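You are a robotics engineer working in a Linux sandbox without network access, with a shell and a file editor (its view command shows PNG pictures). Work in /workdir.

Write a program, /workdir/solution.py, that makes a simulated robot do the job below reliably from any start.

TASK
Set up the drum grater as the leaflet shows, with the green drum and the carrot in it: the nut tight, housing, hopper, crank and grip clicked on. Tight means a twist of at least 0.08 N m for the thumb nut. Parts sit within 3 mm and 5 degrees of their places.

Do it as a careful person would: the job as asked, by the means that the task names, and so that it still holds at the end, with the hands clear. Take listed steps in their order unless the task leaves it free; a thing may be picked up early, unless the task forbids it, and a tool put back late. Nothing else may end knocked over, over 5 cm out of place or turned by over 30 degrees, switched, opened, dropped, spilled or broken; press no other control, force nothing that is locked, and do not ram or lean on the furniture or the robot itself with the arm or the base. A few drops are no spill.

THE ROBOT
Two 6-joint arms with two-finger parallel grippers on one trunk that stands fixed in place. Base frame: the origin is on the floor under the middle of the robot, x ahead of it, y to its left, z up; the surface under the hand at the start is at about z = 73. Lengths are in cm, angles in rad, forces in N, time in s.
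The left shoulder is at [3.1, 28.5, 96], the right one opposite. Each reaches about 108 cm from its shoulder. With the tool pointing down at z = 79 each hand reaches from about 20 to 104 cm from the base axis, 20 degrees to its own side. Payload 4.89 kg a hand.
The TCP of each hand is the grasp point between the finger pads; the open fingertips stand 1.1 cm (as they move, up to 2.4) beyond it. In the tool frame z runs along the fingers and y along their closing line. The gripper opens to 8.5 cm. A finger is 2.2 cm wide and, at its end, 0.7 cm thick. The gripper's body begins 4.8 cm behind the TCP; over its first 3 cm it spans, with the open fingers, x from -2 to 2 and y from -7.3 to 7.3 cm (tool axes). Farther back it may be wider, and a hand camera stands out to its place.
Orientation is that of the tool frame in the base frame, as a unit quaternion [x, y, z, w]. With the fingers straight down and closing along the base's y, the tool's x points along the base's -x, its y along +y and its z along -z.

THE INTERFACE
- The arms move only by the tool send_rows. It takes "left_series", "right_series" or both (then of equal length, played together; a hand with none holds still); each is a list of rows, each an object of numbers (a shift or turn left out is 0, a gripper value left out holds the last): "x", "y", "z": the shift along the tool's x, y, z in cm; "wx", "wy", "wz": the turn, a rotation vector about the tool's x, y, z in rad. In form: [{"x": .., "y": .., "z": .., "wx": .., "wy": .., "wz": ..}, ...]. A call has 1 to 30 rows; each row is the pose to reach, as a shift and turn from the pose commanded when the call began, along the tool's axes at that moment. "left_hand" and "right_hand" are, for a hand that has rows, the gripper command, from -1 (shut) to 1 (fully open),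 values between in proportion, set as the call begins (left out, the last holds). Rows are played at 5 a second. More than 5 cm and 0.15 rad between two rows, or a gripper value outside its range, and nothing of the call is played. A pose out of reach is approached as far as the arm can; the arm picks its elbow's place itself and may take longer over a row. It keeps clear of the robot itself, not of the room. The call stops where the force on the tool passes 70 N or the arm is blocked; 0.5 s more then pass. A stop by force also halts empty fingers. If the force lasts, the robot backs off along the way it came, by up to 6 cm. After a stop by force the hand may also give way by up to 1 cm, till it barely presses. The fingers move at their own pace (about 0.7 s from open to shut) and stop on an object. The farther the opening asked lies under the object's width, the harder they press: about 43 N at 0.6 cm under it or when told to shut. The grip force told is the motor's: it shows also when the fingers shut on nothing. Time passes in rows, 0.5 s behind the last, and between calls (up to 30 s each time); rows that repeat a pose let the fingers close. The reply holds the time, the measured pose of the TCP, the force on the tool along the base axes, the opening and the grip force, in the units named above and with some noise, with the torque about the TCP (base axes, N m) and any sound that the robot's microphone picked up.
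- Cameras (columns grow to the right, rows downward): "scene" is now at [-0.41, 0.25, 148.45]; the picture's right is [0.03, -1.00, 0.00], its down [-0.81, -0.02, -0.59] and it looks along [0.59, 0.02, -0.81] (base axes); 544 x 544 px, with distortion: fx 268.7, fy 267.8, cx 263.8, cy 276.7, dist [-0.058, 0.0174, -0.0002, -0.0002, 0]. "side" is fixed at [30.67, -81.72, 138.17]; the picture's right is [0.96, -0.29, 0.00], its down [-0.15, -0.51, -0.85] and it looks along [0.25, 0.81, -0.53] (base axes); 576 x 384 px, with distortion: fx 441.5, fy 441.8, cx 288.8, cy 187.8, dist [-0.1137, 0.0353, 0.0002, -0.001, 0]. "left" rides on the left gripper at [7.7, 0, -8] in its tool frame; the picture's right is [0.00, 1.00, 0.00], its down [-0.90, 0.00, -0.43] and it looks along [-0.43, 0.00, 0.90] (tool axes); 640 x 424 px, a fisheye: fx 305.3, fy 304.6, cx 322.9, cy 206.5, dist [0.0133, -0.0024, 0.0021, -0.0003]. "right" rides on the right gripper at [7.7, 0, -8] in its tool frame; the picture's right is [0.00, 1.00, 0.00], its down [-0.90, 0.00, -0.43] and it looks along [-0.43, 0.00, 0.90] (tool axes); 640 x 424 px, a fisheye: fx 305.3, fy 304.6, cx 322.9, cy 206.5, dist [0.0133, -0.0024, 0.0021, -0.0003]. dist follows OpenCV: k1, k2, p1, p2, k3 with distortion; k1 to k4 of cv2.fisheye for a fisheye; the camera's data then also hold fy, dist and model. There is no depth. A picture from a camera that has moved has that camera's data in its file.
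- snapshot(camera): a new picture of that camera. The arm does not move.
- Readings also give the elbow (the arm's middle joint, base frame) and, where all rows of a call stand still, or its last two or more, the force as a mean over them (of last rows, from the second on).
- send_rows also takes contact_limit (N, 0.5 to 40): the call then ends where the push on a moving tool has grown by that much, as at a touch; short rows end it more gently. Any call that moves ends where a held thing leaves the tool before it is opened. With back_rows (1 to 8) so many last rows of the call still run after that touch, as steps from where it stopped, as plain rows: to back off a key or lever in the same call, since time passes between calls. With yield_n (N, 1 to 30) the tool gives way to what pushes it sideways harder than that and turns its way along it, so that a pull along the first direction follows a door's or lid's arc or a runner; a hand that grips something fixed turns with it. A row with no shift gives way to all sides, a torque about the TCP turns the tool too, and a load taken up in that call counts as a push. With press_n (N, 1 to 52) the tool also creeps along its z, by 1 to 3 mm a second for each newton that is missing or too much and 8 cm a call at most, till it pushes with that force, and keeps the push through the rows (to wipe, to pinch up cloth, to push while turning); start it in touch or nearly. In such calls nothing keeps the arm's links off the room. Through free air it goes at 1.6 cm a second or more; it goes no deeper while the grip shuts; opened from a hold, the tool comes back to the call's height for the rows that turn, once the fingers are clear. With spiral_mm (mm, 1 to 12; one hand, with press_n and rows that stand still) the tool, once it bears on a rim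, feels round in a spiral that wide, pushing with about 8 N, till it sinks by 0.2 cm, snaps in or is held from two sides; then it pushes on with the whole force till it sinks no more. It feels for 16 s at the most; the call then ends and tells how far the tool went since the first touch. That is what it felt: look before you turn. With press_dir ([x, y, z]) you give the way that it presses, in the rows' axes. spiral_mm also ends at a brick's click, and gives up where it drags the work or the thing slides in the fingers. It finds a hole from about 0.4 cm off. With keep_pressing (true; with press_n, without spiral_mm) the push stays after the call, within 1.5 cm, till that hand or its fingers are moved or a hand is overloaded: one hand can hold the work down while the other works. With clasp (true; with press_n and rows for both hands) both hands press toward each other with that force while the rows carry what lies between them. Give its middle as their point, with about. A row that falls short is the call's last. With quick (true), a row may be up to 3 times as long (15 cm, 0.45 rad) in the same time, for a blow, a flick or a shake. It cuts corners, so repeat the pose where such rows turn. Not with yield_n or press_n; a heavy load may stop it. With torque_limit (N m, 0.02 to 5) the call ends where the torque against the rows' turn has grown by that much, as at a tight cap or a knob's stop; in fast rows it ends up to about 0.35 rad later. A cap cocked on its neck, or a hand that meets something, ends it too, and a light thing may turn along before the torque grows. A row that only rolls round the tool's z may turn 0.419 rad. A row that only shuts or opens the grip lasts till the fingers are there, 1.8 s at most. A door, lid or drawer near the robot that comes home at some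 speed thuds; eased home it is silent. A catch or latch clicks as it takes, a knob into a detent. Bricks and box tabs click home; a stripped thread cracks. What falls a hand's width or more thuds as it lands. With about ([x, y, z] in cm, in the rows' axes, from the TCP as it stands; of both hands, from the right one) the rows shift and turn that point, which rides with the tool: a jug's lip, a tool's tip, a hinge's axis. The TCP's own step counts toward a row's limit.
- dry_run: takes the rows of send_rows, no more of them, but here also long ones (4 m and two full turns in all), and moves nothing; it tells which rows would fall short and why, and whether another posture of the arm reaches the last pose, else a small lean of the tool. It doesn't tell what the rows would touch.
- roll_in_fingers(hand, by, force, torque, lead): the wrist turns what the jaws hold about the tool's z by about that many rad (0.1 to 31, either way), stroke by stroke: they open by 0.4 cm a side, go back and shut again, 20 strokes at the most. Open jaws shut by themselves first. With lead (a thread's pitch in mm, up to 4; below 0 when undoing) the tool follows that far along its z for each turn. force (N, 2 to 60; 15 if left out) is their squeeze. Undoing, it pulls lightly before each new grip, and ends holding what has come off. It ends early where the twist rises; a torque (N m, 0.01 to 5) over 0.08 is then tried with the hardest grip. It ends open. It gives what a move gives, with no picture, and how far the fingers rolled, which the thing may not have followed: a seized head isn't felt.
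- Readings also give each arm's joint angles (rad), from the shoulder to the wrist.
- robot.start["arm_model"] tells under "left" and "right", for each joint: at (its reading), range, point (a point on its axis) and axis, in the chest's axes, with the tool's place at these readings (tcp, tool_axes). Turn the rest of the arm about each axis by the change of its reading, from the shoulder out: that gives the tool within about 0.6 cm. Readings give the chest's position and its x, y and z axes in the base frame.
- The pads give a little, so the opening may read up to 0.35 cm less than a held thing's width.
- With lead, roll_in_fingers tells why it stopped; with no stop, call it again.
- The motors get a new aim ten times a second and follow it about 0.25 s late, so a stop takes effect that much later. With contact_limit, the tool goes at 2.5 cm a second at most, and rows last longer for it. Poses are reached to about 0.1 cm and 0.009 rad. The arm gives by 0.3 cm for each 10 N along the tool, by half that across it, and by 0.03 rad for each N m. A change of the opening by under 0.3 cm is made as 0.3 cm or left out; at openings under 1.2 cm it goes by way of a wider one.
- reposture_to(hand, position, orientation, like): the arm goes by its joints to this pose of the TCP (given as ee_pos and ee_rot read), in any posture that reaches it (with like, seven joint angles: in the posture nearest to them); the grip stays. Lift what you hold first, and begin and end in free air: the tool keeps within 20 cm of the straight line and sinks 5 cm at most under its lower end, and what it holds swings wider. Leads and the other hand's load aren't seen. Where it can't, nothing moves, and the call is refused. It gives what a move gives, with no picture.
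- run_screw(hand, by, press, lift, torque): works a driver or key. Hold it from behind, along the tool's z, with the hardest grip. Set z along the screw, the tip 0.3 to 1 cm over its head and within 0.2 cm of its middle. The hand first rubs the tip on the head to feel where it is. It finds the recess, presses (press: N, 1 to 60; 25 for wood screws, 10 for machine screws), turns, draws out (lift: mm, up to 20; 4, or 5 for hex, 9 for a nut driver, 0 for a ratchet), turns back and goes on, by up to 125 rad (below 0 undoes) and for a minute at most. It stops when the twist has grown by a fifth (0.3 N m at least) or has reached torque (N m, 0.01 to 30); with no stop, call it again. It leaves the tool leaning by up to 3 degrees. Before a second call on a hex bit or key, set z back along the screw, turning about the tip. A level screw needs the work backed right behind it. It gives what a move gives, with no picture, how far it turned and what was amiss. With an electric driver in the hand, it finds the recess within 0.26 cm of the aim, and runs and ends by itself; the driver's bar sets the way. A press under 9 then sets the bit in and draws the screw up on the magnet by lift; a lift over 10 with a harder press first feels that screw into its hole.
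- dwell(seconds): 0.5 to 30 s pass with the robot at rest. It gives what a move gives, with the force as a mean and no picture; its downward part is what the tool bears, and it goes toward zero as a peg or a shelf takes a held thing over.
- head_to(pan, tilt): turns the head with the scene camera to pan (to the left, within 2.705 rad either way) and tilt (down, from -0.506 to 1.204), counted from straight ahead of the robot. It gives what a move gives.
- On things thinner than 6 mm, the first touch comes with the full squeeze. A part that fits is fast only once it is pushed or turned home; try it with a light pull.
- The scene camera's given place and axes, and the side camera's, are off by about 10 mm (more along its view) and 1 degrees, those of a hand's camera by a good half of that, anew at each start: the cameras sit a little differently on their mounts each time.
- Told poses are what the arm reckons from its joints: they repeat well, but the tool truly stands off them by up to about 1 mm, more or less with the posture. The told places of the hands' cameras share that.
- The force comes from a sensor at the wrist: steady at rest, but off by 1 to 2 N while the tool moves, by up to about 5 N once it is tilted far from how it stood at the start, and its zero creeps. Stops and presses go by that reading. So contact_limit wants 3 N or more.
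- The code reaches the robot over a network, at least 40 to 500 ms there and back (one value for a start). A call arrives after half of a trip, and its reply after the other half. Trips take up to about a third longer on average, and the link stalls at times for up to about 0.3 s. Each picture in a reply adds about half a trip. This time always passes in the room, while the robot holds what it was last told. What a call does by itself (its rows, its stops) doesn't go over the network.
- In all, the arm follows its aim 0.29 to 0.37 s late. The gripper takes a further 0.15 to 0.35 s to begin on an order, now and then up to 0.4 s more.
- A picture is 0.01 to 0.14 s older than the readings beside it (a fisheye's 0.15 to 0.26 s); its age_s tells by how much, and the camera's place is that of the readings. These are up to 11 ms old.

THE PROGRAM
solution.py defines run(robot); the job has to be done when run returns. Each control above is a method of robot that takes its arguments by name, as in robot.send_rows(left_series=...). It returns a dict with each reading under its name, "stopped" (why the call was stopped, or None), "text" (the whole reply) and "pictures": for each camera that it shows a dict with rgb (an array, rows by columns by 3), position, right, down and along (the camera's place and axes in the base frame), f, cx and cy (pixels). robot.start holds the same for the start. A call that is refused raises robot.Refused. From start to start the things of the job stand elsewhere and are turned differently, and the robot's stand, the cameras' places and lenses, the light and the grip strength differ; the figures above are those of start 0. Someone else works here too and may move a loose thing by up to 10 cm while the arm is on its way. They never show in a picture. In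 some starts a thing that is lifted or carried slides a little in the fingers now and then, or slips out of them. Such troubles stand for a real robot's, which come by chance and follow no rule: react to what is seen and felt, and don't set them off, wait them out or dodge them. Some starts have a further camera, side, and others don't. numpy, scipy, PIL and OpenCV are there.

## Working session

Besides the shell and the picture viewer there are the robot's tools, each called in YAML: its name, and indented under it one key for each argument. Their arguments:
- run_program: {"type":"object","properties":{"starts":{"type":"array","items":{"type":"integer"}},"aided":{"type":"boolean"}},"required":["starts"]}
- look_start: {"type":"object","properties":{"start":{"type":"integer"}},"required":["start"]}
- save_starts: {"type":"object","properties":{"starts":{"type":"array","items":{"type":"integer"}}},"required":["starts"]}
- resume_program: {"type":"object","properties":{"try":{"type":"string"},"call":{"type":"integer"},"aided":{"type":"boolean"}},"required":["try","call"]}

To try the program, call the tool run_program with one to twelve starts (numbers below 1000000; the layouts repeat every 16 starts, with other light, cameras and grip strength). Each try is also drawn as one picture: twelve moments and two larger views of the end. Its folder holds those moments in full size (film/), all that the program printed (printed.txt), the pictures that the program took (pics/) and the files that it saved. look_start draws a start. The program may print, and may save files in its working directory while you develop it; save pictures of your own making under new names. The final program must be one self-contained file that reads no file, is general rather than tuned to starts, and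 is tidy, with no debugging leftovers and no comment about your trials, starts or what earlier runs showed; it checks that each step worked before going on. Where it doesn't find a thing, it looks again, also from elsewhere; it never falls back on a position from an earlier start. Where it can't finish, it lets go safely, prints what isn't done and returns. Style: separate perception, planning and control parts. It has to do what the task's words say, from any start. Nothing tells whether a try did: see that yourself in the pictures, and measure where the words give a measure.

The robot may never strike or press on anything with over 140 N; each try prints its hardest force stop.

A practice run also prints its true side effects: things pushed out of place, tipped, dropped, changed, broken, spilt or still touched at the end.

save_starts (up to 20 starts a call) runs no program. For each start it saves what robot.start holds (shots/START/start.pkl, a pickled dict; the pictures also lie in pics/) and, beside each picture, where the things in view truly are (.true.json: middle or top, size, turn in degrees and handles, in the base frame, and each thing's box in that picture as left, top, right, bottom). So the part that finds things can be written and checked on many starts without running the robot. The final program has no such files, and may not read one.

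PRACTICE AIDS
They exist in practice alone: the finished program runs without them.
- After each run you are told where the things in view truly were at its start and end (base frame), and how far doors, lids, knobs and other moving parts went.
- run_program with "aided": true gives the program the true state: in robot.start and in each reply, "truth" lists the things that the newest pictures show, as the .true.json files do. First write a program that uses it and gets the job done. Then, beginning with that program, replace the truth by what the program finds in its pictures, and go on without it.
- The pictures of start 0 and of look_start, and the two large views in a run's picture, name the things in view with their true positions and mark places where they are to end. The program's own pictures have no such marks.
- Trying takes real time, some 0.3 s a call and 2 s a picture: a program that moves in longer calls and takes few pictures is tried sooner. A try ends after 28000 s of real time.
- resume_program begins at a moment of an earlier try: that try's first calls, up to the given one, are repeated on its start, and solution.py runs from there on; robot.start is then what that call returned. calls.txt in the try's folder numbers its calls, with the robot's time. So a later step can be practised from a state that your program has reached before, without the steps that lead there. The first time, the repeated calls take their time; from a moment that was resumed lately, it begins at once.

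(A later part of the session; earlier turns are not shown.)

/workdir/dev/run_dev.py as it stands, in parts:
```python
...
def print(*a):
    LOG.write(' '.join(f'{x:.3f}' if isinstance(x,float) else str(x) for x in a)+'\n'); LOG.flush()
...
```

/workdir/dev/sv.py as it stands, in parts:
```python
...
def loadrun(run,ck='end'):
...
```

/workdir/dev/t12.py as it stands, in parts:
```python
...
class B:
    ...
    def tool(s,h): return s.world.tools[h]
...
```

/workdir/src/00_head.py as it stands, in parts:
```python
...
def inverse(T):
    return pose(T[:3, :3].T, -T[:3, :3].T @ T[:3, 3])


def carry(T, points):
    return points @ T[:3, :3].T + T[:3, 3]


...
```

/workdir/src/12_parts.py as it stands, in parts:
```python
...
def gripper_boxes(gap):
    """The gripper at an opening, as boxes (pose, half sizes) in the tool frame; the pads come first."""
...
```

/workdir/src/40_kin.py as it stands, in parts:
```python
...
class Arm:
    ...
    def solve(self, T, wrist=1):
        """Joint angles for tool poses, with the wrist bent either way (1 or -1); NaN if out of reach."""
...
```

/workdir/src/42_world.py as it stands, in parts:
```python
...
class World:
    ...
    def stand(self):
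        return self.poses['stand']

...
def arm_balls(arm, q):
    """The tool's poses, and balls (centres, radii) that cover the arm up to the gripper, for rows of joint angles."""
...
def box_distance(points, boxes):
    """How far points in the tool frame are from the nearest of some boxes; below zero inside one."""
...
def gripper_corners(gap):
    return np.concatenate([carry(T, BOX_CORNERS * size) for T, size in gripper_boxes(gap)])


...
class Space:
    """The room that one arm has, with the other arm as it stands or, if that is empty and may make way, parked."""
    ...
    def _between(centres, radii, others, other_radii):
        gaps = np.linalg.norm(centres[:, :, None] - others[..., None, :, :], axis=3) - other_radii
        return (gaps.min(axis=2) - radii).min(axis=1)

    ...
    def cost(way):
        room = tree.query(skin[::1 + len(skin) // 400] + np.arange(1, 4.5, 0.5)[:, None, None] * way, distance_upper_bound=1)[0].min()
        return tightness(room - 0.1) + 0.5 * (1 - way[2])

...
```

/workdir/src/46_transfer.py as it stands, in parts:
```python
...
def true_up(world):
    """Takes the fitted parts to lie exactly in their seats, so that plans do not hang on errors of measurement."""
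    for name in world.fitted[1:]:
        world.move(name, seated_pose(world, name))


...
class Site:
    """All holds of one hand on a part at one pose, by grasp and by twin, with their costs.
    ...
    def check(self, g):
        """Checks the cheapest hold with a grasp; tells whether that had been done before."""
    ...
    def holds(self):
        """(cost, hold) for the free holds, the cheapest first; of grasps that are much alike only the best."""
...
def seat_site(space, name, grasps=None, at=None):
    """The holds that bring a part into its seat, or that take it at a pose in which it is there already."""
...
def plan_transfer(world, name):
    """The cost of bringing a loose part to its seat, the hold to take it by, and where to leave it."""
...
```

run_program:
  starts: [69,24]

```text
start 69: the program ran to its end; ended at 1489 s after 620 calls; force stops 0; side effects: none; picture: runs/021_start69/film.png
truly, at the start (base frame, cm): catch bowl middle [58.3, 2.3, 76.2], turned -72.0 degrees; green grating drum middle [49.7, 20.9, 78.2], turned 163.0 degrees; white bush middle [87.8, -23.9, 75.0], turned -22.0 degrees; carrot piece middle [48.6, 32.4, 76.0], turned -82.0 degrees; wooden pusher middle [57.7, 22.2, 78.4], turned 170.0 degrees; grater housing middle [91.8, 7.4, 76.8], turned 91.0 degrees; grater crank middle [91.9, -18.5, 76.4], turned -45.0 degrees; thumb nut middle [82.6, -15.3, 75.1], turned 166.0 degrees; black crank grip middle [87.2, -4.5, 75.3], turned -104.0 degrees; grater hopper middle [97.0, -14.4, 76.0], turned 144.0 degrees; grater leaflet middle [79.1, 43.2, 86.3], turned -49.0 degrees; grater stand middle [73.5, 6.3, 78.6], turned -45.0 degrees; grey parts board middle [69.9, 3.5, 74.9], turned -45.0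 degrees; yellow grating drum middle [43.0, 14.1, 78.2], turned -145.0 degrees
truly, at the end (base frame, cm): catch bowl middle [71.4, 8.3, 77.8], turned 151.0 degrees; green grating drum middle [77.2, 2.6, 86.3], turned -135.0 degrees; white bush middle [79.6, 0.2, 86.3], turned -135.0 degrees; carrot piece middle [48.7, 32.4, 76.0], turned -82.0 degrees; wooden pusher middle [57.7, 22.2, 78.4], turned 170.0 degrees; grater housing middle [76.5, 3.3, 88.0], turned -45.0 degrees; grater crank middle [56.3, 11.8, 78.3], turned -179.0 degrees; thumb nut middle [82.6, -15.3, 75.1], turned 166.0 degrees; black crank grip middle [87.2, -4.5, 75.3], turned -104.0 degrees; grater hopper middle [94.1, -5.2, 76.0], turned 141.0 degrees; yellow grating drum middle [43.0, 14.1, 78.2], turned -144.0 degrees; grater leaflet middle [79.1, 43.2, 86.3], turned -49.0 degrees
real 2820 cpu 133

start 24: the program ran to its end; ended at 1100 s after 441 calls; force stops 0; side effects: none; picture: runs/021_start24/film.png
truly, at the start (base frame, cm): catch bowl middle [68.4, 24.6, 76.2], turned 90.0 degrees; green grating drum middle [59.9, 19.6, 78.2], turned 108.0 degrees; white bush middle [53.7, -25.2, 75.0], turned -63.0 degrees; carrot piece middle [83.8, -22.0, 74.4], turned 90.0 degrees; wooden pusher middle [84.4, 17.7, 74.6], turned 120.0 degrees; grater housing middle [65.6, -24.5, 77.0], turned 98.0 degrees; grater crank middle [61.9, -38.1, 76.4], turned -90.0 degrees; thumb nut middle [44.7, -32.3, 75.1], turned -123.0 degrees; black crank grip middle [65.9, -35.3, 75.3], turned -168.0 degrees; grater hopper middle [81.9, -11.9, 75.5], turned 33.0 degrees; yellow grating drum middle [50.4, 19.6, 78.2], turned 166.0 degrees; stock pot lid middle [95.4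, -60.0, 94.4], turned -78.0 degrees; grey parts board middle [61.9, -7.0, 74.9], turned -90.0 degrees; grater stand middle [66.4, -7.5, 78.6], turned -90.0 degrees; stock pot middle [95.4, -60.0, 82.6], turned -78.0 degrees
truly, at the end (base frame, cm): catch bowl middle [66.4, -4.6, 77.8], turned 74.0 degrees; green grating drum middle [66.4, -12.8, 86.3], turned 0.0 degrees; white bush middle [66.4, -16.1, 86.3], turned 179.0 degrees; carrot piece middle [66.5, -11.6, 90.7], turned -123.0 degrees; wooden pusher middle [66.6, -11.7, 96.7], turned 0.0 degrees; grater housing middle [66.4, -11.9, 87.9], turned -90.0 degrees; grater crank middle [66.6, -18.4, 83.2], turned 0.0 degrees; thumb nut middle [66.4, -19.2, 86.3], turned -180.0 degrees; black crank grip middle [66.8, -19.6, 79.9], turned -2.0 degrees; grater hopper middle [66.4, -11.6, 95.3], turned 90.0 degrees; yellow grating drum middle [50.4, 19.6, 78.2], turned 171.0 degrees
real 2483 cpu 123
```

```bash
cd /workdir && cat > dev/sum.sh <<'E'
#!/bin/bash
for r in "$@"; do echo "#### $r"; grep "^[^ ]\|SLID\|FOUND\|SEATED\|CLICK\|PRESSED\|SQUEEZED\|SCREWED\|HUNTED\|REVIEW\|HANDED\|pop\|thud\|picked" /workdir/runs/$r/log.txt | sed 's/  */ /g' | cut -c1-120; done
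E
cat > dev/part.sh <<'E'
#!/bin/bash
# part.sh RUN FROM TO : log between two call numbers
awk -v a=$2 -v b=$3 '/^  #[0-9]/{n=substr($1,2)+0} n>=a&&n<=b' /workdir/runs/$1/log.txt | grep -v "fitted housing\|stand stand\| pic [lr]" | grep -v "^  #[0-9]* t[0-9]*  [lr][0-9]*  F .* P  *$" | sed 's/stopped in row//; s/ hand)/)/; s/press_dir=\[[^]]*\]//; s/contact_limit/cl/; s/  */ /g; s/ LP \[[^]]*\]//' | cut -c1-${4:-170}
E
chmod +x dev/*.sh; dev/sum.sh 021_start69 021_start24
```

```text
#### 021_start69
== bowl after call 36 real 162 cpu 37
 picked bowl right tilt 0 w 0.400 open 2.600
 SEATED bowl True [0.02 0.08 0.17]
== housing after call 61 real 308 cpu 39
 picked housing right tilt 30 w 3.660 open 5.860
 HANDED OVER by right True
 CLICK housing True snap grip force 35.400 0.200
 SEATED housing True [0.02 0.02 0.04]
== drum after call 107 real 565 cpu 46
 picked drum left tilt 0 w 5.760 open 7.960
 SEATED drum False [0.08 0.1 0.69]
drum: the drum is not home
 SEATED drum True [0.1 0.11 0.34]
== bush after call 147 real 803 cpu 53
 picked bush right tilt 45 w 3.180 open 5.380
 SEATED bush True [0.11 0.03 0.2 ]
== crank after call 175 real 1049 cpu 57
 picked crank right tilt 0 w 1.960 open 4.160
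 picked crank left tilt 0 w 0.980 open 3.180
 HANDED OVER by left True
crank: the crank cannot reach its seat as it is held
 FOUND crank im66 q 0.46 moved [-14.38 -10.9 0.72] [ -8.1 -19.3 -26.6] at [ -3.09 -14.65 21.91]
crank: the crank cannot reach its seat as it is held
 FOUND crank im69 q 0.48 moved [-14.31 -10.94 0.49] [ -7.8 -19.9 -25.8] at [ -3.1 -14.69 21.7 ]
 picked crank right tilt 90 w 1.960 open 4.160
crank: the crank cannot reach its seat as it is held
 FOUND crank im77 q 0.45 moved [-14.32 -11.01 0.63] [ -8.6 -19.9 -26.1] at [ -3.12 -14.66 21.91]
crank: the crank cannot reach its seat as it is held
 FOUND crank im80 q 0.46 moved [-14.38 -10.88 0.61] [ -8. -19.4 -26.7] at [ -3.16 -14.57 21.89]
 picked crank right tilt 90 w 1.960 open 4.160
crank: the crank cannot reach its seat as it is held
 FOUND crank im88 q 0.47 moved [-14.41 -11.05 0.61] [ -8.5 -19.6 -25.9] at [ -3.13 -14.67 21.98]
crank: the crank cannot reach its seat as it is held
 FOUND crank im91 q 0.48 moved [-14.55 -10.9 0.59] [ -7.6 -19.1 -25.8] at [ -3.19 -14.68 21.99]
 picked crank right tilt 90 w 1.960 open 4.160
crank: the crank cannot reach its seat as it is held
 FOUND crank im99 q 0.47 moved [-14.43 -11.11 0.68] [ -7.8 -19.4 -25.6] at [ -3.15 -14.75 21.92]
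crank: the crank cannot reach its seat as it is held
 FOUND crank im102 q 0.44 moved [-14.46 -10.87 0.65] [ -8.4 -19.7 -26.7] at [ -3.17 -14.61 21.97]
 picked crank right tilt 90 w 1.960 open 4.160
crank: the crank cannot reach its seat as it is held
 FOUND crank im110 q 0.45 moved [-14.43 -11.01 0.52] [ -7.4 -19.6 -26. ] at [ -3.15 -14.68 21.81]
crank: the crank cannot reach its seat as it is held
 FOUND crank im113 q 0.48 moved [-14.4 -10.93 0.49] [ -8.1 -19.4 -25.8] at [ -3.11 -14.64 21.82]
 picked crank right tilt 90 w 1.960 open 4.160
crank: the crank cannot reach its seat as it is held
 FOUND crank im121 q 0.47 moved [-14.41 -10.95 0.54] [ -8.6 -19.4 -25.7] at [ -3.2 -14.65 21.81]
crank: the crank cannot reach its seat as it is held
 FOUND crank im124 q 0.46 moved [-14.24 -10.97 0.64] [ -8.1 -19.6 -25.7] at [ -3.09 -14.69 21.78]
 picked crank right tilt 90 w 1.960 open 4.160
crank: the crank cannot reach its seat as it is held
 FOUND crank im132 q 0.47 moved [-14.28 -10.99 0.53] [ -8. -19. -26.4] at [ -3.01 -14.77 21.7 ]
crank: the crank cannot reach its seat as it is held
Stopped: the crank could not be fitted.
Not done: crank, nut, grip, hopper, carrot, pusher.
== end after call 620 real 2817 cpu 129
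#### 021_start24
== bowl after call 36 real 157 cpu 35
 picked bowl right tilt 15 w 0.400 open 2.600
 SEATED bowl True [0. 0.06 0.18]
== housing after call 62 real 304 cpu 38
 picked housing right tilt 120 w 3.960 open 6.160
 HANDED OVER by right True
 CLICK housing True snap grip force 35.200 0.100
 SEATED housing True [0.02 0.01 0.25]
== drum after call 108 real 555 cpu 47
 picked drum left tilt 0 w 5.760 open 7.960
 SEATED drum True [0.14 0.14 0.25]
== bush after call 136 real 726 cpu 53
 picked bush right tilt 0 w 3.180 open 5.380
 SEATED bush True [0.29 0.02 0.44]
== crank after call 164 real 986 cpu 61
 picked crank right tilt 0 w 0.980 open 3.180
crank: stopped in row 15 (right hand): the held thing left the tool; the commanded pose is now the measured one
 HUNTED crank [ 19.396 -10.777 0.044] [-0.006 0.01 1. ]
 picked crank right tilt 0 w 1.960 open 4.160
 CLICK crank True snap grip force 35.500 35.900
 SEATED crank True [-0.03 0.1 0.8 ]
== nut after call 232 real 1410 cpu 75
 picked nut right tilt 0 w 2.840 open 5.040
 SCREWED True short 0.247
 SEATED nut True [0.05 0.08 0.48]
== grip after call 294 real 1914 cpu 80
 picked grip right tilt 60 w 2.140 open 4.340
 SQUEEZED True snap
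 SEATED grip True [-0.03 0.08 0.94]
== hopper after call 335 real 2131 cpu 85
 picked hopper right tilt 15 w 5.800 open 8.000
 CLICK hopper True snap grip force 0.000 35.000
 SEATED hopper True [0.05 0.01 0.09]
== carrot after call 363 real 2212 cpu 88
 picked carrot right tilt 90 w 2.860 open 5.060
 HANDED OVER by right True
 SEATED carrot True [-0.2 0.2 1.04]
== pusher after call 401 real 2372 cpu 115
 picked pusher left tilt 90 w 3.180 open 5.380
 HANDED OVER by left True
 SEATED pusher True [-0.04 0.05 3.09]
The grater is set up.
== end after call 441 real 2480 cpu 120
```

```bash
cd /workdir && dev/part.sh 021_start69 175 260 | head -70; echo; dev/part.sh 021_start24 164 200
```

```text
 fitted drum im49 q 0.43 moved [-0.01 -0. 0. ] [-0.3 -0.2 0.1] at [-5.67 -0.01 12.16]
 seated bush im50 q 0.77 moved [ 0.04 -0.02 -0.06] [-0. -0.3 0.1] at [ 3.29 0.03 12.17]
 SEATED bush True [0.11 0.03 0.2 ]
== crank after call 175 real 1049 cpu 57
 #176 t417 l2 left_hand=0.76 F [ 0.4 -1.4 -0.2] M [ 0.15 0.04 -0.06] gap 7.530 P [-5.81 0.4 12.88] 
 examine crank im52 q 0.65 moved [ 0.04 -0.02 0.02] [ 3. -0.6 0.1] at [23.03 -4.49 0.75]
 #183 t450 r11 right_hand=-0.02 F [-0.1 0.1 0.5] M [-0.01 -0.02 -0.01] gap 4.170 P [23.04 -4.14 8.65] 
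 confirm crank im54 q 0.72 moved [-0.01 -0.01 0.03] [-0. -0. -0.2] at [23.02 -4.49 0.78]
 #186 t455 r9 cl=8 F [ 0.2 -0.1 0.4] M [ 0. 0.03 -0.01] gap 4.170 P [23.06 -4.51 3.67] 
 #187 t457 r2 right_hand=-1.0 F [ 0.3 -0. 0.6] M [0.01 0.02 0. ] gap 1.990 P [23.06 -4.51 3.66] 
 #188 t459 r9 cl=7 F [ 0.1 -0.1 -0.4] M [ 0.01 0.01 -0.02] gap 1.990 P [23.12 -4.47 7.67] 
 held crank im55 q 0.61 moved [-0.02 -0.07 0. ] [-0.2 0.2 -0.1] at [23.06 -4.52 4.8 ]
 picked crank right tilt 0 w 1.960 open 4.160
 held crank im56 q 0.69 moved [0.02 0.03 0. ] [ 0.1 -0.3 0.2] at [-15.29 -15.81 4.18]
 #192 t468 r8 cl=6 F [0.1 0.1 0.5] M [-0.01 0.02 0. ] gap 1.990 P [-15.05 -15.65 3.68] 
 #193 t471 r15 cl=4 F [0.1 0.1 1.7] M [-0.02 -0.05 -0. ] gap 1.960 P [-15.06 -15.67 2.88] 11 (right): TOUCH 
 #194 t472 r2 right_hand=-0.02 F [0.3 0.1 1. ] M [-0.01 0.03 0. ] gap 4.200 P [-15.06 -15.67 2.88] 
 examine crank im57 q 0.60 moved [ 0.02 0. -0.02] [-0.1 0.2 -0. ] at [-15.07 -15.7 -0.01]
 #201 t495 l9 left_hand=-0.25 F [ 0.1 -0.1 -0.1] M [ 0.02 -0.01 0.01] gap 3.180 P [-11.68 -15.71 7.56] 
 confirm crank im59 q 0.71 moved [-0.01 -0. 0. ] [-0. -0. -0.] at [-15.08 -15.7 -0.01]
 #204 t499 l10 cl=8 F [ 0.1 -0.1 -0.1] M [0.04 0.01 0.01] gap 3.180 P [-11.78 -15.71 2.56] 
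 #205 t501 l2 left_hand=-1.0 F [ 0.1 -0.1 -0.1] M [ 0.02 -0.01 -0. ] gap 1.190 P [-11.78 -15.71 2.55] 
 #206 t504 l9 cl=7 F [ 0.2 0.1 -1.2] M [ 0.01 0.04 -0.01] gap 1.190 P [-11.78 -15.68 6.56] 
 held crank im60 q 0.57 moved [ 0.02 -0.02 0.02] [-0. -0.5 -0.1] at [-15.03 -15.69 3.99]
 picked crank left tilt 0 w 0.980 open 3.180
 #209 t514 r17 right_hand=-0.16 F [ 0.2 -0.5 0.2] M [ 0.08 -0.03 -0.06] gap 3.600 P [ 2.34 -19.74 30.13] 
 held crank im61 q 0.56 moved [-0.06 -0.07 0. ] [-0. -0.2 -0.2] at [ -0.72 -16.36 24.41]
 #213 t519 r10 cl=8 F [0.5 0.1 0.5] M [ 0.01 -0.03 0.03] gap 3.600 P [ -0.63 -17.08 26.7 ] 
 #214 t521 r2 right_hand=-1.0 F [2.1 1.8 1. ] M [ 0.09 -0.04 0.02] gap 1.960 P [ -0.59 -17.05 26.73] 
 #215 t523 l2 left_hand=-0.53 F [ 0.1 -1.3 1.6] M [0.21 0.15 0.16] gap 1.990 P [ -4.11 -13.99 24.05] 
 fit_slid 2 views unslid 0.47 slid 0.50 by [-0.04 0.07 0.01] [ 0. -0. -2.] gap 1.960
 held crank im63 q 0.47 moved [-0.04 -0. 0.01] [ 0.2 -0. -0. ] at [ -0.79 -16.36 24.4 ]
 HANDED OVER by left True
 fitted drum im65 q 0.35 moved [ 0.01 -0. -0.03] [ 0.2 -0. 0.1] at [-5.69 0.01 12.16]
 #224 t542 l16 left_hand=0.73 F [ 0.4 -1.4 -0.2] M [ 0.16 0.05 -0.06] gap 7.350 P [-5.92 2.55 17.01] 
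 #226 t546 l10 cl=8 F [ 0.6 -1.6 -0.2] M [ 0.18 0.06 -0.07] gap 7.350 P [-5.92 0.33 12.72] 
 #227 t550 l10 yield_n=2 left_hand=-1.0 F [ 0.1 -1.3 0.1] M [ 0.16 0.04 -0.05] gap 5.670 P [-5.92 0.35 12.72] 
 #228 t552 l4 press_n=4 F [-4.9 -2.3 0. ] M [ 0.19 -0.09 -0.2 ] gap 5.670 P [-5.89 0.35 12.73] LF [-4.9 -2.3 0. ] [ 0.19 -0.09 -0.2 ] 
crank: the crank cannot reach its seat as it is held
 #229 t554 l2 left_hand=0.76 F [ 0.6 -1.6 -0.5] M [ 0.17 0.06 -0.09] gap 7.560 P [-5.89 0.35 12.72] 
 fit_slid 2 views unslid 0.48 slid 0.50 by [-0.02 0.02 0.04] [-0. -0. 1.] gap 1.960
 FOUND crank im66 q 0.46 moved [-14.38 -10.9 0.72] [ -8.1 -19.3 -26.6] at [ -3.09 -14.65 21.91]
 fitted drum im68 q 0.36 moved [ 0.01 -0.01 -0.04] [ 0.2 0. -0. ] at [-5.69 0.03 12.14]
 #242 t585 l16 left_hand=0.73 F [ 0.4 -1.3 -0.3] M [ 0.13 0.04 -0.08] gap 7.280 P [-5.94 2.6 17.13] 
 #244 t589 l10 cl=8 F [ 0.4 -1.5 -0.3] M [ 0.17 0.03 -0.05] gap 7.280 P [-5.88 0.28 12.67] 
 #245 t593 l10 yield_n=2 left_hand=-1.0 F [ 0.4 -1.3 -0.5] M [ 0.17 0.04 -0.05] gap 5.630 P [-5.89 0.29 12.68] 
 #246 t594 l4 press_n=4 F [-5.8 -2.4 1.3] M [ 0.11 -0.05 -0.13] gap 5.630 P [-5.86 0.3 12.68] LF [-5.8 -2.4 1.3] [ 0.11 -0.05 -0.13] 
crank: the crank cannot reach its seat as it is held
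 #247 t596 l2 left_hand=0.76 F [ 0.2 -1.6 -0.6] M [ 0.17 -0. -0.05] gap 7.560 P [-5.87 0.3 12.68] 
 fit_slid 2 views unslid 0.49 slid 0.50 by [-0.04 0.03 0.01] [0. 0. 0.] gap 1.960
 FOUND crank im69 q 0.48 moved [-14.31 -10.94 0.49] [ -7.8 -19.9 -25.8] at [ -3.1 -14.69 21.7 ]
 held crank im71 q 0.55 moved [ 0.01 -0.01 0. ] [ 0. -0.1 0. ] at [-21.47 -9.25 11.93]
 #258 t623 r8 cl=6 F [0.8 0.4 0.5] M [-0.04 0.1 0. ] gap 1.960 P [-20.48 -8.2 10.79] 
 #259 t626 r15 cl=4 F [ 0.2 -0.1 0.7] M [0.03 0.03 0.01] gap 1.960 P [-20.56 -8.25 9.43] 
 #260 t628 r2 right_hand=-0.02 F [ 0.4 -0.4 1. ] M [0.07 0.06 0. ] gap 4.170 P [-20.45 -8.32 9.46] 

 fitted drum im46 q 0.31 moved [ 0.02 -0.03 0.01] [ 1.3 -0.2 -0.1] at [-5.67 0.05 12.17]
 seated bush im47 q 0.76 moved [ 0.04 -0.02 -0.03] [0. 0. 0.5] at [ 3.47 0.01 12.17]
 SEATED bush True [0.29 0.02 0.44]
== crank after call 164 real 986 cpu 61
 examine crank im49 q 0.60 moved [ 0.01 0.03 -0.05] [2.3 0.6 0.8] at [22.99 -4.49 0.78]
 #169 t424 r20 right_hand=-0.25 F [ 0. -0.4 0.4] M [ 0.07 -0.02 0.02] gap 3.160 P [26.3 -4.32 8.45] LF [0.3 0.2 0. ] [-0.02 0.07 0.03] 
 confirm crank im51 q 0.58 moved [-0. 0. 0.] [ 0. -0. 0.2] at [22.98 -4.5 0.79]
 #172 t429 r9 cl=8 F [0. 0.1 0.8] M [ 0. -0.01 0.02] gap 3.120 P [26.36 -4.45 3.45] LF [ 0.4 0. -0. ] [-0. 0.07 0.01] 
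 #173 t431 r2 right_hand=-1.0 F [0.2 0.1 0.7] M [ 0. -0.01 0.02] gap 1.200 P [26.36 -4.45 3.44] LF [0.3 0.2 0.2] [-0.03 0.06 0.03] 
 #174 t434 r9 cl=7 F [-0.2 0.1 0. ] M [ 0. -0.03 -0.01] gap 1.200 P [26.36 -4.53 7.45] LF [ 0.2 -0.1 0.2] [0.01 0.05 0.02] 
 fit_slid 1 views unslid 0.51 slid 0.53 by [ 0.02 -0.01 -0.05] [-0. -1. -0.] gap 1.200
 held crank im52 q 0.51 moved [-0.01 -0.01 -0.01] [-0.1 -0.5 0.3] at [22.98 -4.6 4.77]
 picked crank right tilt 0 w 0.980 open 3.180
 #176 t439 r25 F [-0.1 0.2 0.2] M [ 0. -0.01 -0. ] gap 0.000 P 15 (right): the held thing left the tool 
crank: 15 (right): the held thing left the tool; the commanded pose is now the measured one
 #177 t440 l2 left_hand=0.76 F [0.4 0.1 0.3] M [-0. 0.06 0.02] gap 7.560 P [-5.69 0.11 12.74] 
 #180 t446 r2 right_hand=-0.53 F [-0.2 0.2 0.2] M [-0. -0.02 -0.01] gap 2.000 P [17.83 -7.91 6.9 ] 
 HUNTED crank [ 19.396 -10.777 0.044] [-0.006 0.01 1. ]
 examine crank im53 q 0.60 moved [-0.02 0.03 -0.05] [ 0.4 -0.6 0.2] at [ 19.4 -10.74 -0.02]
 #193 t477 r9 right_hand=-0.02 F [0.2 0.4 0.9] M [-0.05 0.02 0.01] gap 4.200 P [ 19.48 -10.76 7.97] 
 confirm crank im55 q 0.72 moved [ 0. -0. -0.] [0. 0. 0.1] at [ 19.41 -10.74 -0.02]
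 #196 t482 r9 cl=8 F [-0.5 0.1 0.7] M [ 0. -0.09 -0.02] gap 4.200 P [ 19.36 -10.72 2.9 ] 
 #197 t484 r2 right_hand=-1.0 F [-0.7 0.3 0.6] M [-0.03 -0.12 -0.02] gap 1.960 P [ 19.36 -10.73 2.9 ] 
 #198 t487 r9 cl=7 F [-1. 0. -0.8] M [ 0.01 -0.17 -0. ] gap 1.960 P [ 19.36 -10.79 6.87] 
 held crank im56 q 0.56 moved [0.05 0.03 0.04] [ 0.4 0.1 -0.2] at [ 19.4 -10.76 3.96]
 picked crank right tilt 0 w 1.960 open 4.160
```

View /workdir/runs/021_start69/ov1.png

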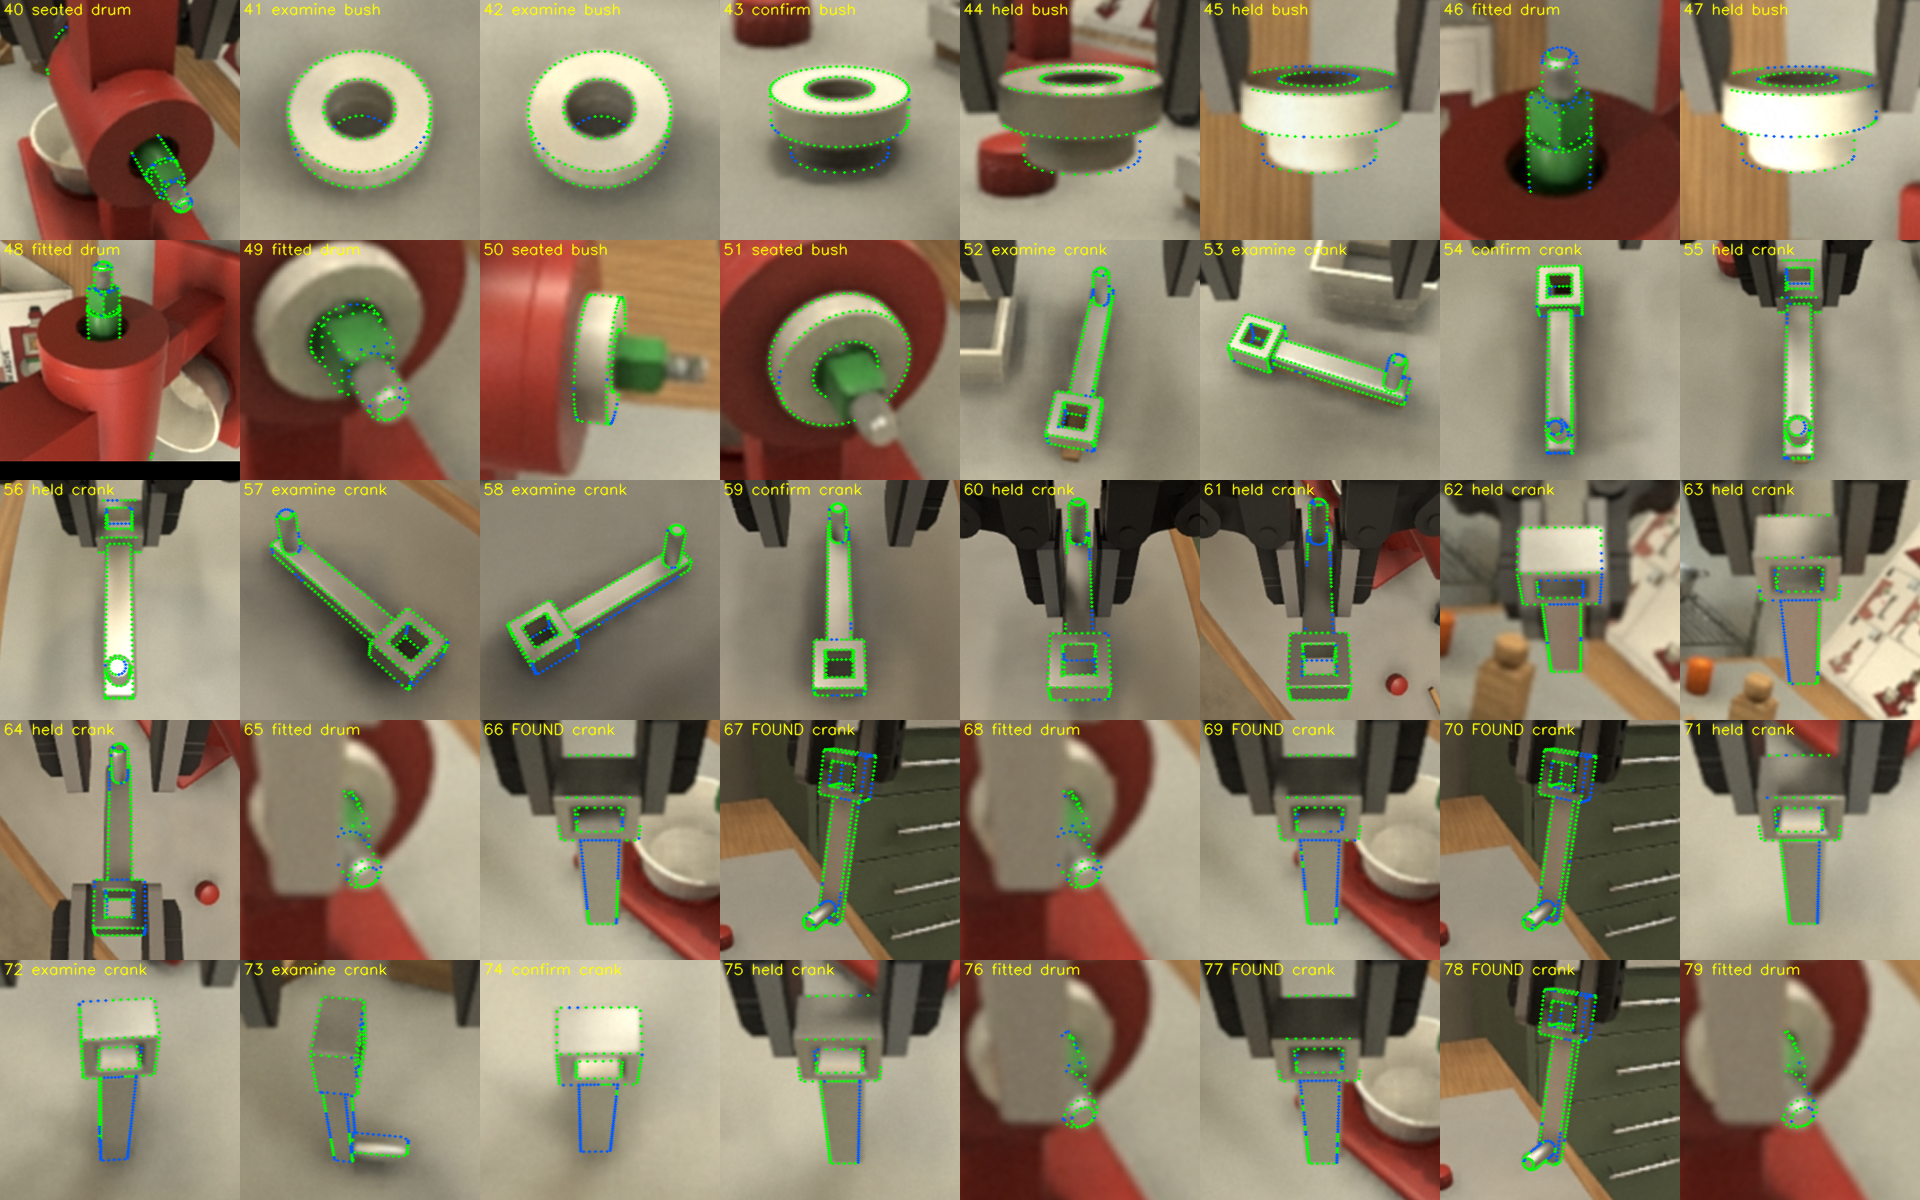

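```bash
cd /workdir && cat > /tmp/t.py <<'E'
exec(open('/workdir/dev/sv.py').read())
w,V=loadrun('021_start69','crank'); true_up(w)
print('steady',w.steadying,carry(inverse(w.stand),w.tools['left'][:3,3]),w.tools['left'][:3,2]@w.stand[:3,:3],w.tools['left'][:3,0]@w.stand[:3,:3])
print({n:carry(inverse(w.stand),T[:3,3]).round(1).tolist() for n,T in w.poses.items()})
def show(name):
    s=seat_site(Space(w,'right',[name],making_way=True),name)
    for c,h in itertools.islice(s.holds(),8): print('  ',name,'%.2f'%c,h.grasp.tilt,h.grasp.width,'z',(h.tool[:3,2]@w.stand[:3,:3]).round(2),'x',(h.tool[:3,0]@w.stand[:3,:3]).round(2),w.arms['right'].solve(h.tool)[0].round(2),h.opening)
for st in (True,False):
    w.steadying=st; print('steadying',st); show('crank')
    p=plan_transfer(w,'crank'); print(p[0],p[1] and (p[1].hand,p[1].grasp.tilt,p[1].grasp.width),p[2])
w.steadying=True
s=Site(Space(w,'right',['crank']),'crank',w.poses['crank'])
for c,h in itertools.islice(s.holds(),12): print(' pick %.2f'%c,h.grasp.tilt,h.grasp.width,h.grasp.tool[:3,2].round(2),h.grasp.tool[:3,0].round(2))
w.steadying=False
s=seat_site(Space(w,'left',['drum'],making_way=True),'drum',at=w.poses['drum'])
for c,h in itertools.islice(s.holds(),12): print(' drum %.2f'%c,h.grasp.tilt,(h.tool[:3,2]@w.stand[:3,:3]).round(2),(h.tool[:3,0]@w.stand[:3,:3]).round(2))
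E
OPENBLAS_NUM_THREADS=1 python3 /tmp/t.py; grep -h "picked crank\|picked nut\|picked grip" runs/01*_start{21,37,53}/log.txt; dev/part.sh 021_start69 125 147 | tail -22
```

```text
steady True [-5.821  0.392 12.89 ] [-0.011 -0.498 -0.867] [-1.     0.015  0.004]
{'stand': [0.0, -0.0, 0.0], 'pot': [47.6, 29.1, -1.3], 'leaflet': [-27.3, 20.5, -1.2], 'drum rack:drum': [-38.0, -6.5, 0.0], 'spare drum': [-38.0, -16.0, 4.0], 'drum rack:spare drum': [-38.0, -16.0, 0.0], 'hopper': [26.8, 2.0, -0.1], 'pusher': [-26.9, 0.1, 0.2], 'carrot': [-40.6, 0.9, 0.0], 'crank': [23.0, -4.6, 0.8], 'crank rack:crank': [23.0, -4.6, -0.0], 'nut': [17.2, -8.8, 1.4], 'grip': [13.7, 0.6, 1.0], 'bowl': [-7.5, -0.0, 1.6], 'housing': [-0.5, -0.0, 12.2], 'drum': [-5.7, 0.0, 12.2], 'bush': [3.2, 0.0, 12.2]}
steadying True
   crank 0.82 90 1.96 z [-0.    0.01 -1.  ] x [1. 0. 0.] [ 0.34  0.99  0.76  1.76  1.57 -2.02] 3.56
inf None None
steadying False
   crank 0.82 90 1.96 z [-0.    0.01 -1.  ] x [1. 0. 0.] [ 0.34  0.99  0.76  1.76  1.57 -2.02] 3.56
12.130906493016887 ('right', 0, 1.96) <__main__.Hold object at 0x7fa8a8a67cd0>
 pick 0.09 15 1.96 [ 0.26  0.   -0.97] [0.97 0.   0.26]
 pick 2.67 15 0.98 [ 0.26  0.   -0.97] [0.97 0.   0.26]
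 drum 0.48 0 [-0.   -0.49 -0.87] [-1. -0. -0.]
 drum 0.57 0 [-0.    0.01 -1.  ] [-1. -0. -0.]
 drum 0.58 0 [-0.   -0.79 -0.62] [-1. -0. -0.]
 drum 1.79 60 [ 0.5  -0.22 -0.84] [-0.87 -0.12 -0.48]
 drum 1.79 60 [ 0.5  -0.22 -0.84] [-0.87 -0.12 -0.48]
 drum 2.06 30 [ 0.87 -0.12 -0.48] [-0.5  -0.22 -0.84]
 drum 2.06 30 [ 0.87 -0.12 -0.48] [-0.5  -0.22 -0.84]
 drum 2.22 60 [ 0.5   0.34 -0.8 ] [-0.87  0.2  -0.46]
 drum 2.22 60 [ 0.5   0.34 -0.8 ] [-0.87  0.2  -0.46]
 drum 2.48 60 [ 0.5  -0.61 -0.62] [-0.87 -0.35 -0.36]
 drum 2.48 60 [ 0.5  -0.61 -0.62] [-0.87 -0.35 -0.36]
 drum 2.87 30 [ 0.87 -0.43 -0.25] [-0.5  -0.75 -0.44]
 picked crank right tilt 0 w 1.960 open 4.160
 picked crank left tilt 0 w 0.980 open 3.180
 picked nut right tilt 45 w 2.840 open 5.040
 picked grip right tilt 105 w 2.140 open 4.340
 picked grip right tilt 60 w 2.140 open 4.340
 held drum im32 q 0.66 moved [0.01 0. 0.06] [-0. -0.1 -0. ] at [-19.27 -0.05 12.28]
 #130 t311 l28 cl=5 F [-0. 0. -1.2] M [-0.01 0.05 0. ] gap 5.630 P [-8.48 0.11 12.76] 
 #131 t316 l22 cl=5 F [-0. 0.1 -1.1] M [-0.03 0.06 0.01] gap 5.630 P [-5.99 0.06 12.78] 
 advanced drum short 0.109
 slid in drum True short 0.109
 seated drum im36 q 0.29 moved [ 0.08 -0.03 0.02] [ 0.3 0.1 -0.4] at [-5.73 0.08 12.27]
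 SEATED drum False [0.08 0.1 0.69]
drum: the drum is not home
 #136 t326 l2 left_hand=0.76 F [ 0.3 0.1 -0.1] M [-0.01 0.04 0.01] gap 7.560 P [-5.99 0.06 12.8 ] 
 #139 t335 l5 left_hand=0.73 F [ 0.6 -1.6 0.1] M [ 0.2 0.06 -0.08] gap 7.560 P [-5.87 2.86 17.18] 
 #141 t339 l9 cl=8 F [ 0.2 -1.2 -0.2] M [ 0.14 0.01 -0.05] gap 7.560 P [-5.96 0.38 12.83] 
 #142 t342 l10 yield_n=2 left_hand=-1.0 F [ 0.6 -1.5 -0.2] M [ 0.16 0.06 -0.07] gap 5.710 P [-5.94 0.39 12.87] 
 advanced drum short 0.081
 slid in drum True short 0.081
 seated drum im39 q 0.42 moved [-0.04 0.04 -0.12] [-0.1 -0.1 1.1] at [-5.76 -0.02 12.16]
 SEATED drum True [0.1 0.11 0.34]
== bush after call 147 real 803 cpu 53
```

```bash
cd /workdir && cat > /tmp/t.py <<'E'
exec(open('/workdir/dev/sv.py').read())
w,V=loadrun('021_start69','crank'); true_up(w)
R=w.stand[:3,:3]
def terms(sp,q,gap):
    T,centres,radii=arm_balls(sp.arm,q); corners=carry(T[0],gripper_corners(gap))[None]; rim=corners[:,::3]
    links=sp.tree.query(centres,distance_upper_bound=12)[0]
    return dict(armarm=sp._between(centres,radii,sp.balls,sp.radii)[0]-2,rimarm=sp._between(rim,0,sp.balls,sp.radii)[0]-1.5,links=(links-radii).min()-1,grip=box_distance(carry(inverse(T[0]),sp.points),gripper_boxes(gap)).min())
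for st in (True,False):
  w.steadying=st
  sp=Space(w,'right',['crank'],making_way=True); s=seat_site(sp,'crank')
  for g,G in enumerate(s.grasps):
    if G.width>1.5 and np.isfinite(s.cost[g]).any():
        c0=s.cost[g].min(); s.check(g); q=sp.arm.solve(s.tools[g,0])
        print(st,G.tilt,'%.2f %.2f %.2f'%(G.cost,c0,s.cost[g].min()),(s.tools[g,0,:3,2]@R).round(2),(s.tools[g,0,:3,0]@R).round(1),q[0].round(2),{k:round(float(v),2) for k,v in terms(sp,q,2.0).items()})
E
OPENBLAS_NUM_THREADS=1 python3 /tmp/t.py | cut -c1-220 | head -40
```

```text
True 135 0.00 0.29 inf [ 0.71  0.01 -0.71] [-0.7  0.  -0.7] [0.56 0.99 1.02 2.24 2.33 1.26] {'armarm': -3.2, 'rimarm': -0.61, 'links': -4.43, 'grip': -1.79}
True 135 0.00 0.16 inf [ 0.71  0.01 -0.71] [ 0.7 -0.   0.7] [ 0.56  0.99  1.02  2.24  2.33 -1.89] {'armarm': -3.2, 'rimarm': -0.93, 'links': -4.43, 'grip': -1.79}
True 135 0.35 0.29 inf [ 0.71  0.01 -0.71] [-0.7  0.  -0.7] [0.55 0.99 1.02 2.24 2.33 1.25] {'armarm': -3.19, 'rimarm': -0.87, 'links': -4.48, 'grip': -1.79}
True 135 0.35 0.16 inf [ 0.71  0.01 -0.71] [ 0.7 -0.   0.7] [ 0.55  0.99  1.02  2.24  2.33 -1.89] {'armarm': -3.19, 'rimarm': -0.87, 'links': -4.48, 'grip': -1.79}
True 135 0.35 0.29 inf [ 0.71  0.01 -0.71] [-0.7  0.  -0.7] [0.56 0.99 1.03 2.25 2.33 1.26] {'armarm': -3.13, 'rimarm': -0.26, 'links': -4.3, 'grip': -1.79}
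True 135 0.35 0.16 inf [ 0.71  0.01 -0.71] [ 0.7 -0.   0.7] [ 0.56  0.99  1.03  2.25  2.33 -1.88] {'armarm': -3.13, 'rimarm': -1.37, 'links': -4.3, 'grip': -1.79}
True 135 0.31 0.29 inf [ 0.71  0.01 -0.71] [-0.7  0.  -0.7] [0.56 0.99 1.02 2.24 2.33 1.26] {'armarm': -3.18, 'rimarm': -0.8, 'links': -4.29, 'grip': -1.85}
True 135 0.31 0.16 inf [ 0.71  0.01 -0.71] [ 0.7 -0.   0.7] [ 0.56  0.99  1.02  2.24  2.33 -1.88] {'armarm': -3.18, 'rimarm': -0.93, 'links': -4.29, 'grip': -1.85}
True 135 0.66 0.29 inf [ 0.71  0.01 -0.71] [-0.7  0.  -0.7] [0.55 0.98 1.02 2.24 2.33 1.25] {'armarm': -3.17, 'rimarm': -1.08, 'links': -4.33, 'grip': -1.85}
True 135 0.66 0.16 inf [ 0.71  0.01 -0.71] [ 0.7 -0.   0.7] [ 0.55  0.98  1.02  2.24  2.33 -1.89] {'armarm': -3.17, 'rimarm': -1.08, 'links': -4.33, 'grip': -1.85}
True 135 0.66 0.29 inf [ 0.71  0.01 -0.71] [-0.7  0.  -0.7] [0.57 0.99 1.03 2.24 2.33 1.27] {'armarm': -3.11, 'rimarm': -0.44, 'links': -4.49, 'grip': -1.85}
True 135 0.66 0.16 inf [ 0.71  0.01 -0.71] [ 0.7 -0.   0.7] [ 0.57  0.99  1.03  2.24  2.33 -1.88] {'armarm': -3.11, 'rimarm': -1.37, 'links': -4.49, 'grip': -1.85}
True 120 0.00 0.23 inf [ 0.5   0.01 -0.87] [-0.9  0.  -0.5] [0.49 0.95 0.98 2.1  2.07 1.24] {'armarm': -2.2, 'rimarm': -1.12, 'links': -2.76, 'grip': -1.3}
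True 120 0.00 0.11 inf [ 0.5   0.01 -0.87] [ 0.9 -0.   0.5] [ 0.49  0.95  0.98  2.1   2.07 -1.9 ] {'armarm': -2.2, 'rimarm': -1.12, 'links': -2.76, 'grip': -1.3}
True 120 0.35 0.23 inf [ 0.5   0.01 -0.87] [-0.9  0.  -0.5] [0.49 0.95 0.97 2.09 2.07 1.23] {'armarm': -1.83, 'rimarm': -0.77, 'links': -2.18, 'grip': -1.09}
True 120 0.35 0.11 inf [ 0.5   0.01 -0.87] [ 0.9 -0.   0.5] [ 0.49  0.95  0.97  2.09  2.07 -1.91] {'armarm': -1.83, 'rimarm': -0.77, 'links': -2.18, 'grip': -1.09}
True 120 0.35 0.23 inf [ 0.5   0.01 -0.87] [-0.9  0.  -0.5] [0.5  0.95 0.98 2.1  2.07 1.25] {'armarm': -2.52, 'rimarm': -1.39, 'links': -3.26, 'grip': -1.42}
True 120 0.35 0.11 inf [ 0.5   0.01 -0.87] [ 0.9 -0.   0.5] [ 0.5   0.95  0.98  2.1   2.07 -1.9 ] {'armarm': -2.52, 'rimarm': -1.39, 'links': -3.26, 'grip': -1.42}
True 120 0.31 0.23 inf [ 0.5   0.01 -0.87] [-0.9  0.  -0.5] [0.49 0.95 0.97 2.09 2.07 1.24] {'armarm': -2.22, 'rimarm': -1.31, 'links': -2.85, 'grip': -1.38}
True 120 0.31 0.11 inf [ 0.5   0.01 -0.87] [ 0.9 -0.   0.5] [ 0.49  0.95  0.97  2.09  2.07 -1.9 ] {'armarm': -2.22, 'rimarm': -1.31, 'links': -2.85, 'grip': -1.38}
True 120 0.66 0.23 inf [ 0.5   0.01 -0.87] [-0.9  0.  -0.5] [0.49 0.94 0.97 2.09 2.07 1.23] {'armarm': -1.86, 'rimarm': -0.95, 'links': -2.25, 'grip': -1.09}
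True 120 0.66 0.11 inf [ 0.5   0.01 -0.87] [ 0.9 -0.   0.5] [ 0.49  0.94  0.97  2.09  2.07 -1.91] {'armarm': -1.86, 'rimarm': -0.95, 'links': -2.25, 'grip': -1.09}
True 120 0.66 0.23 inf [ 0.5   0.01 -0.87] [-0.9  0.  -0.5] [0.5  0.95 0.98 2.1  2.07 1.25] {'armarm': -2.54, 'rimarm': -1.59, 'links': -3.37, 'grip': -1.45}
True 120 0.66 0.11 inf [ 0.5   0.01 -0.87] [ 0.9 -0.   0.5] [ 0.5   0.95  0.98  2.1   2.07 -1.89] {'armarm': -2.54, 'rimarm': -1.59, 'links': -3.37, 'grip': -1.45}
True 105 0.00 0.19 inf [ 0.26  0.01 -0.97] [-1.   0.  -0.3] [0.42 0.94 0.89 1.94 1.81 1.19] {'armarm': 0.27, 'rimarm': 0.33, 'links': 0.46, 'grip': -1.12}
True 105 0.00 0.07 inf [ 0.26  0.01 -0.97] [ 1.  -0.   0.3] [ 0.42  0.94  0.89  1.94  1.81 -1.95] {'armarm': 0.27, 'rimarm': 0.51, 'links': 0.46, 'grip': -0.34}
True 105 0.35 0.19 inf [ 0.26  0.01 -0.97] [-1.   0.  -0.3] [0.41 0.95 0.88 1.94 1.81 1.19] {'armarm': 0.81, 'rimarm': 0.46, 'links': 0.97, 'grip': -1.1}
True 105 0.35 0.07 1.84 [ 0.26  0.01 -0.97] [ 1.  -0.   0.3] [ 0.41  0.95  0.88  1.94  1.81 -1.96] {'armarm': 0.81, 'rimarm': 1.04, 'links': 0.97, 'grip': 0.09}
True 105 0.35 0.19 inf [ 0.26  0.01 -0.97] [-1.   0.  -0.3] [0.43 0.94 0.9  1.95 1.81 1.2 ] {'armarm': -0.24, 'rimarm': 0.02, 'links': -0.06, 'grip': -1.12}
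True 105 0.35 0.07 inf [ 0.26  0.01 -0.97] [ 1.  -0.   0.3] [ 0.43  0.94  0.9   1.95  1.81 -1.94] {'armarm': -0.24, 'rimarm': 0.02, 'links': -0.06, 'grip': -0.65}
True 105 0.31 0.19 inf [ 0.26  0.01 -0.97] [-1.   0.  -0.3] [0.42 0.94 0.89 1.94 1.81 1.19] {'armarm': 0.29, 'rimarm': 0.34, 'links': 0.49, 'grip': -1.12}
True 105 0.31 0.07 inf [ 0.26  0.01 -0.97] [ 1.  -0.   0.3] [ 0.42  0.94  0.89  1.94  1.81 -1.95] {'armarm': 0.29, 'rimarm': 0.43, 'links': 0.49, 'grip': -0.34}
True 105 0.66 0.19 inf [ 0.26  0.01 -0.97] [-1.   0.  -0.3] [0.41 0.95 0.88 1.93 1.81 1.19] {'armarm': 0.82, 'rimarm': 0.48, 'links': 1.05, 'grip': -1.05}
True 105 0.66 0.07 1.72 [ 0.26  0.01 -0.97] [ 1.  -0.   0.3] [ 0.41  0.95  0.88  1.93  1.81 -1.95] {'armarm': 0.82, 'rimarm': 0.96, 'links': 1.05, 'grip': 0.09}
True 105 0.66 0.19 inf [ 0.26  0.01 -0.97] [-1.   0.  -0.3] [0.43 0.94 0.9  1.94 1.81 1.2 ] {'armarm': -0.23, 'rimarm': -0.07, 'links': -0.04, 'grip': -1.12}
True 105 0.66 0.07 inf [ 0.26  0.01 -0.97] [ 1.  -0.   0.3] [ 0.43  0.94  0.9   1.94  1.81 -1.94] {'armarm': -0.23, 'rimarm': -0.07, 'links': -0.04, 'grip': -0.65}
True 90 0.00 0.22 inf [-0.    0.01 -1.  ] [-1. -0. -0.] [0.35 0.98 0.78 1.77 1.57 1.13] {'armarm': 3.36, 'rimarm': -0.23, 'links': 2.59, 'grip': -0.51}
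True 90 0.00 0.11 inf [-0.    0.01 -1.  ] [1. 0. 0.] [ 0.35  0.98  0.78  1.77  1.57 -2.01] {'armarm': 3.36, 'rimarm': 2.95, 'links': 2.59, 'grip': -0.29}
True 90 0.35 0.25 inf [-0.    0.01 -1.  ] [-1. -0. -0.] [0.34 0.99 0.76 1.76 1.57 1.12] {'armarm': 3.94, 'rimarm': -0.02, 'links': 2.99, 'grip': 0.19}
True 90 0.35 0.14 0.47 [-0.    0.01 -1.  ] [1. 0. 0.] [ 0.34  0.99  0.76  1.76  1.57 -2.02] {'armarm': 3.94, 'rimarm': 3.59, 'links': 2.99, 'grip': 0.38}
```

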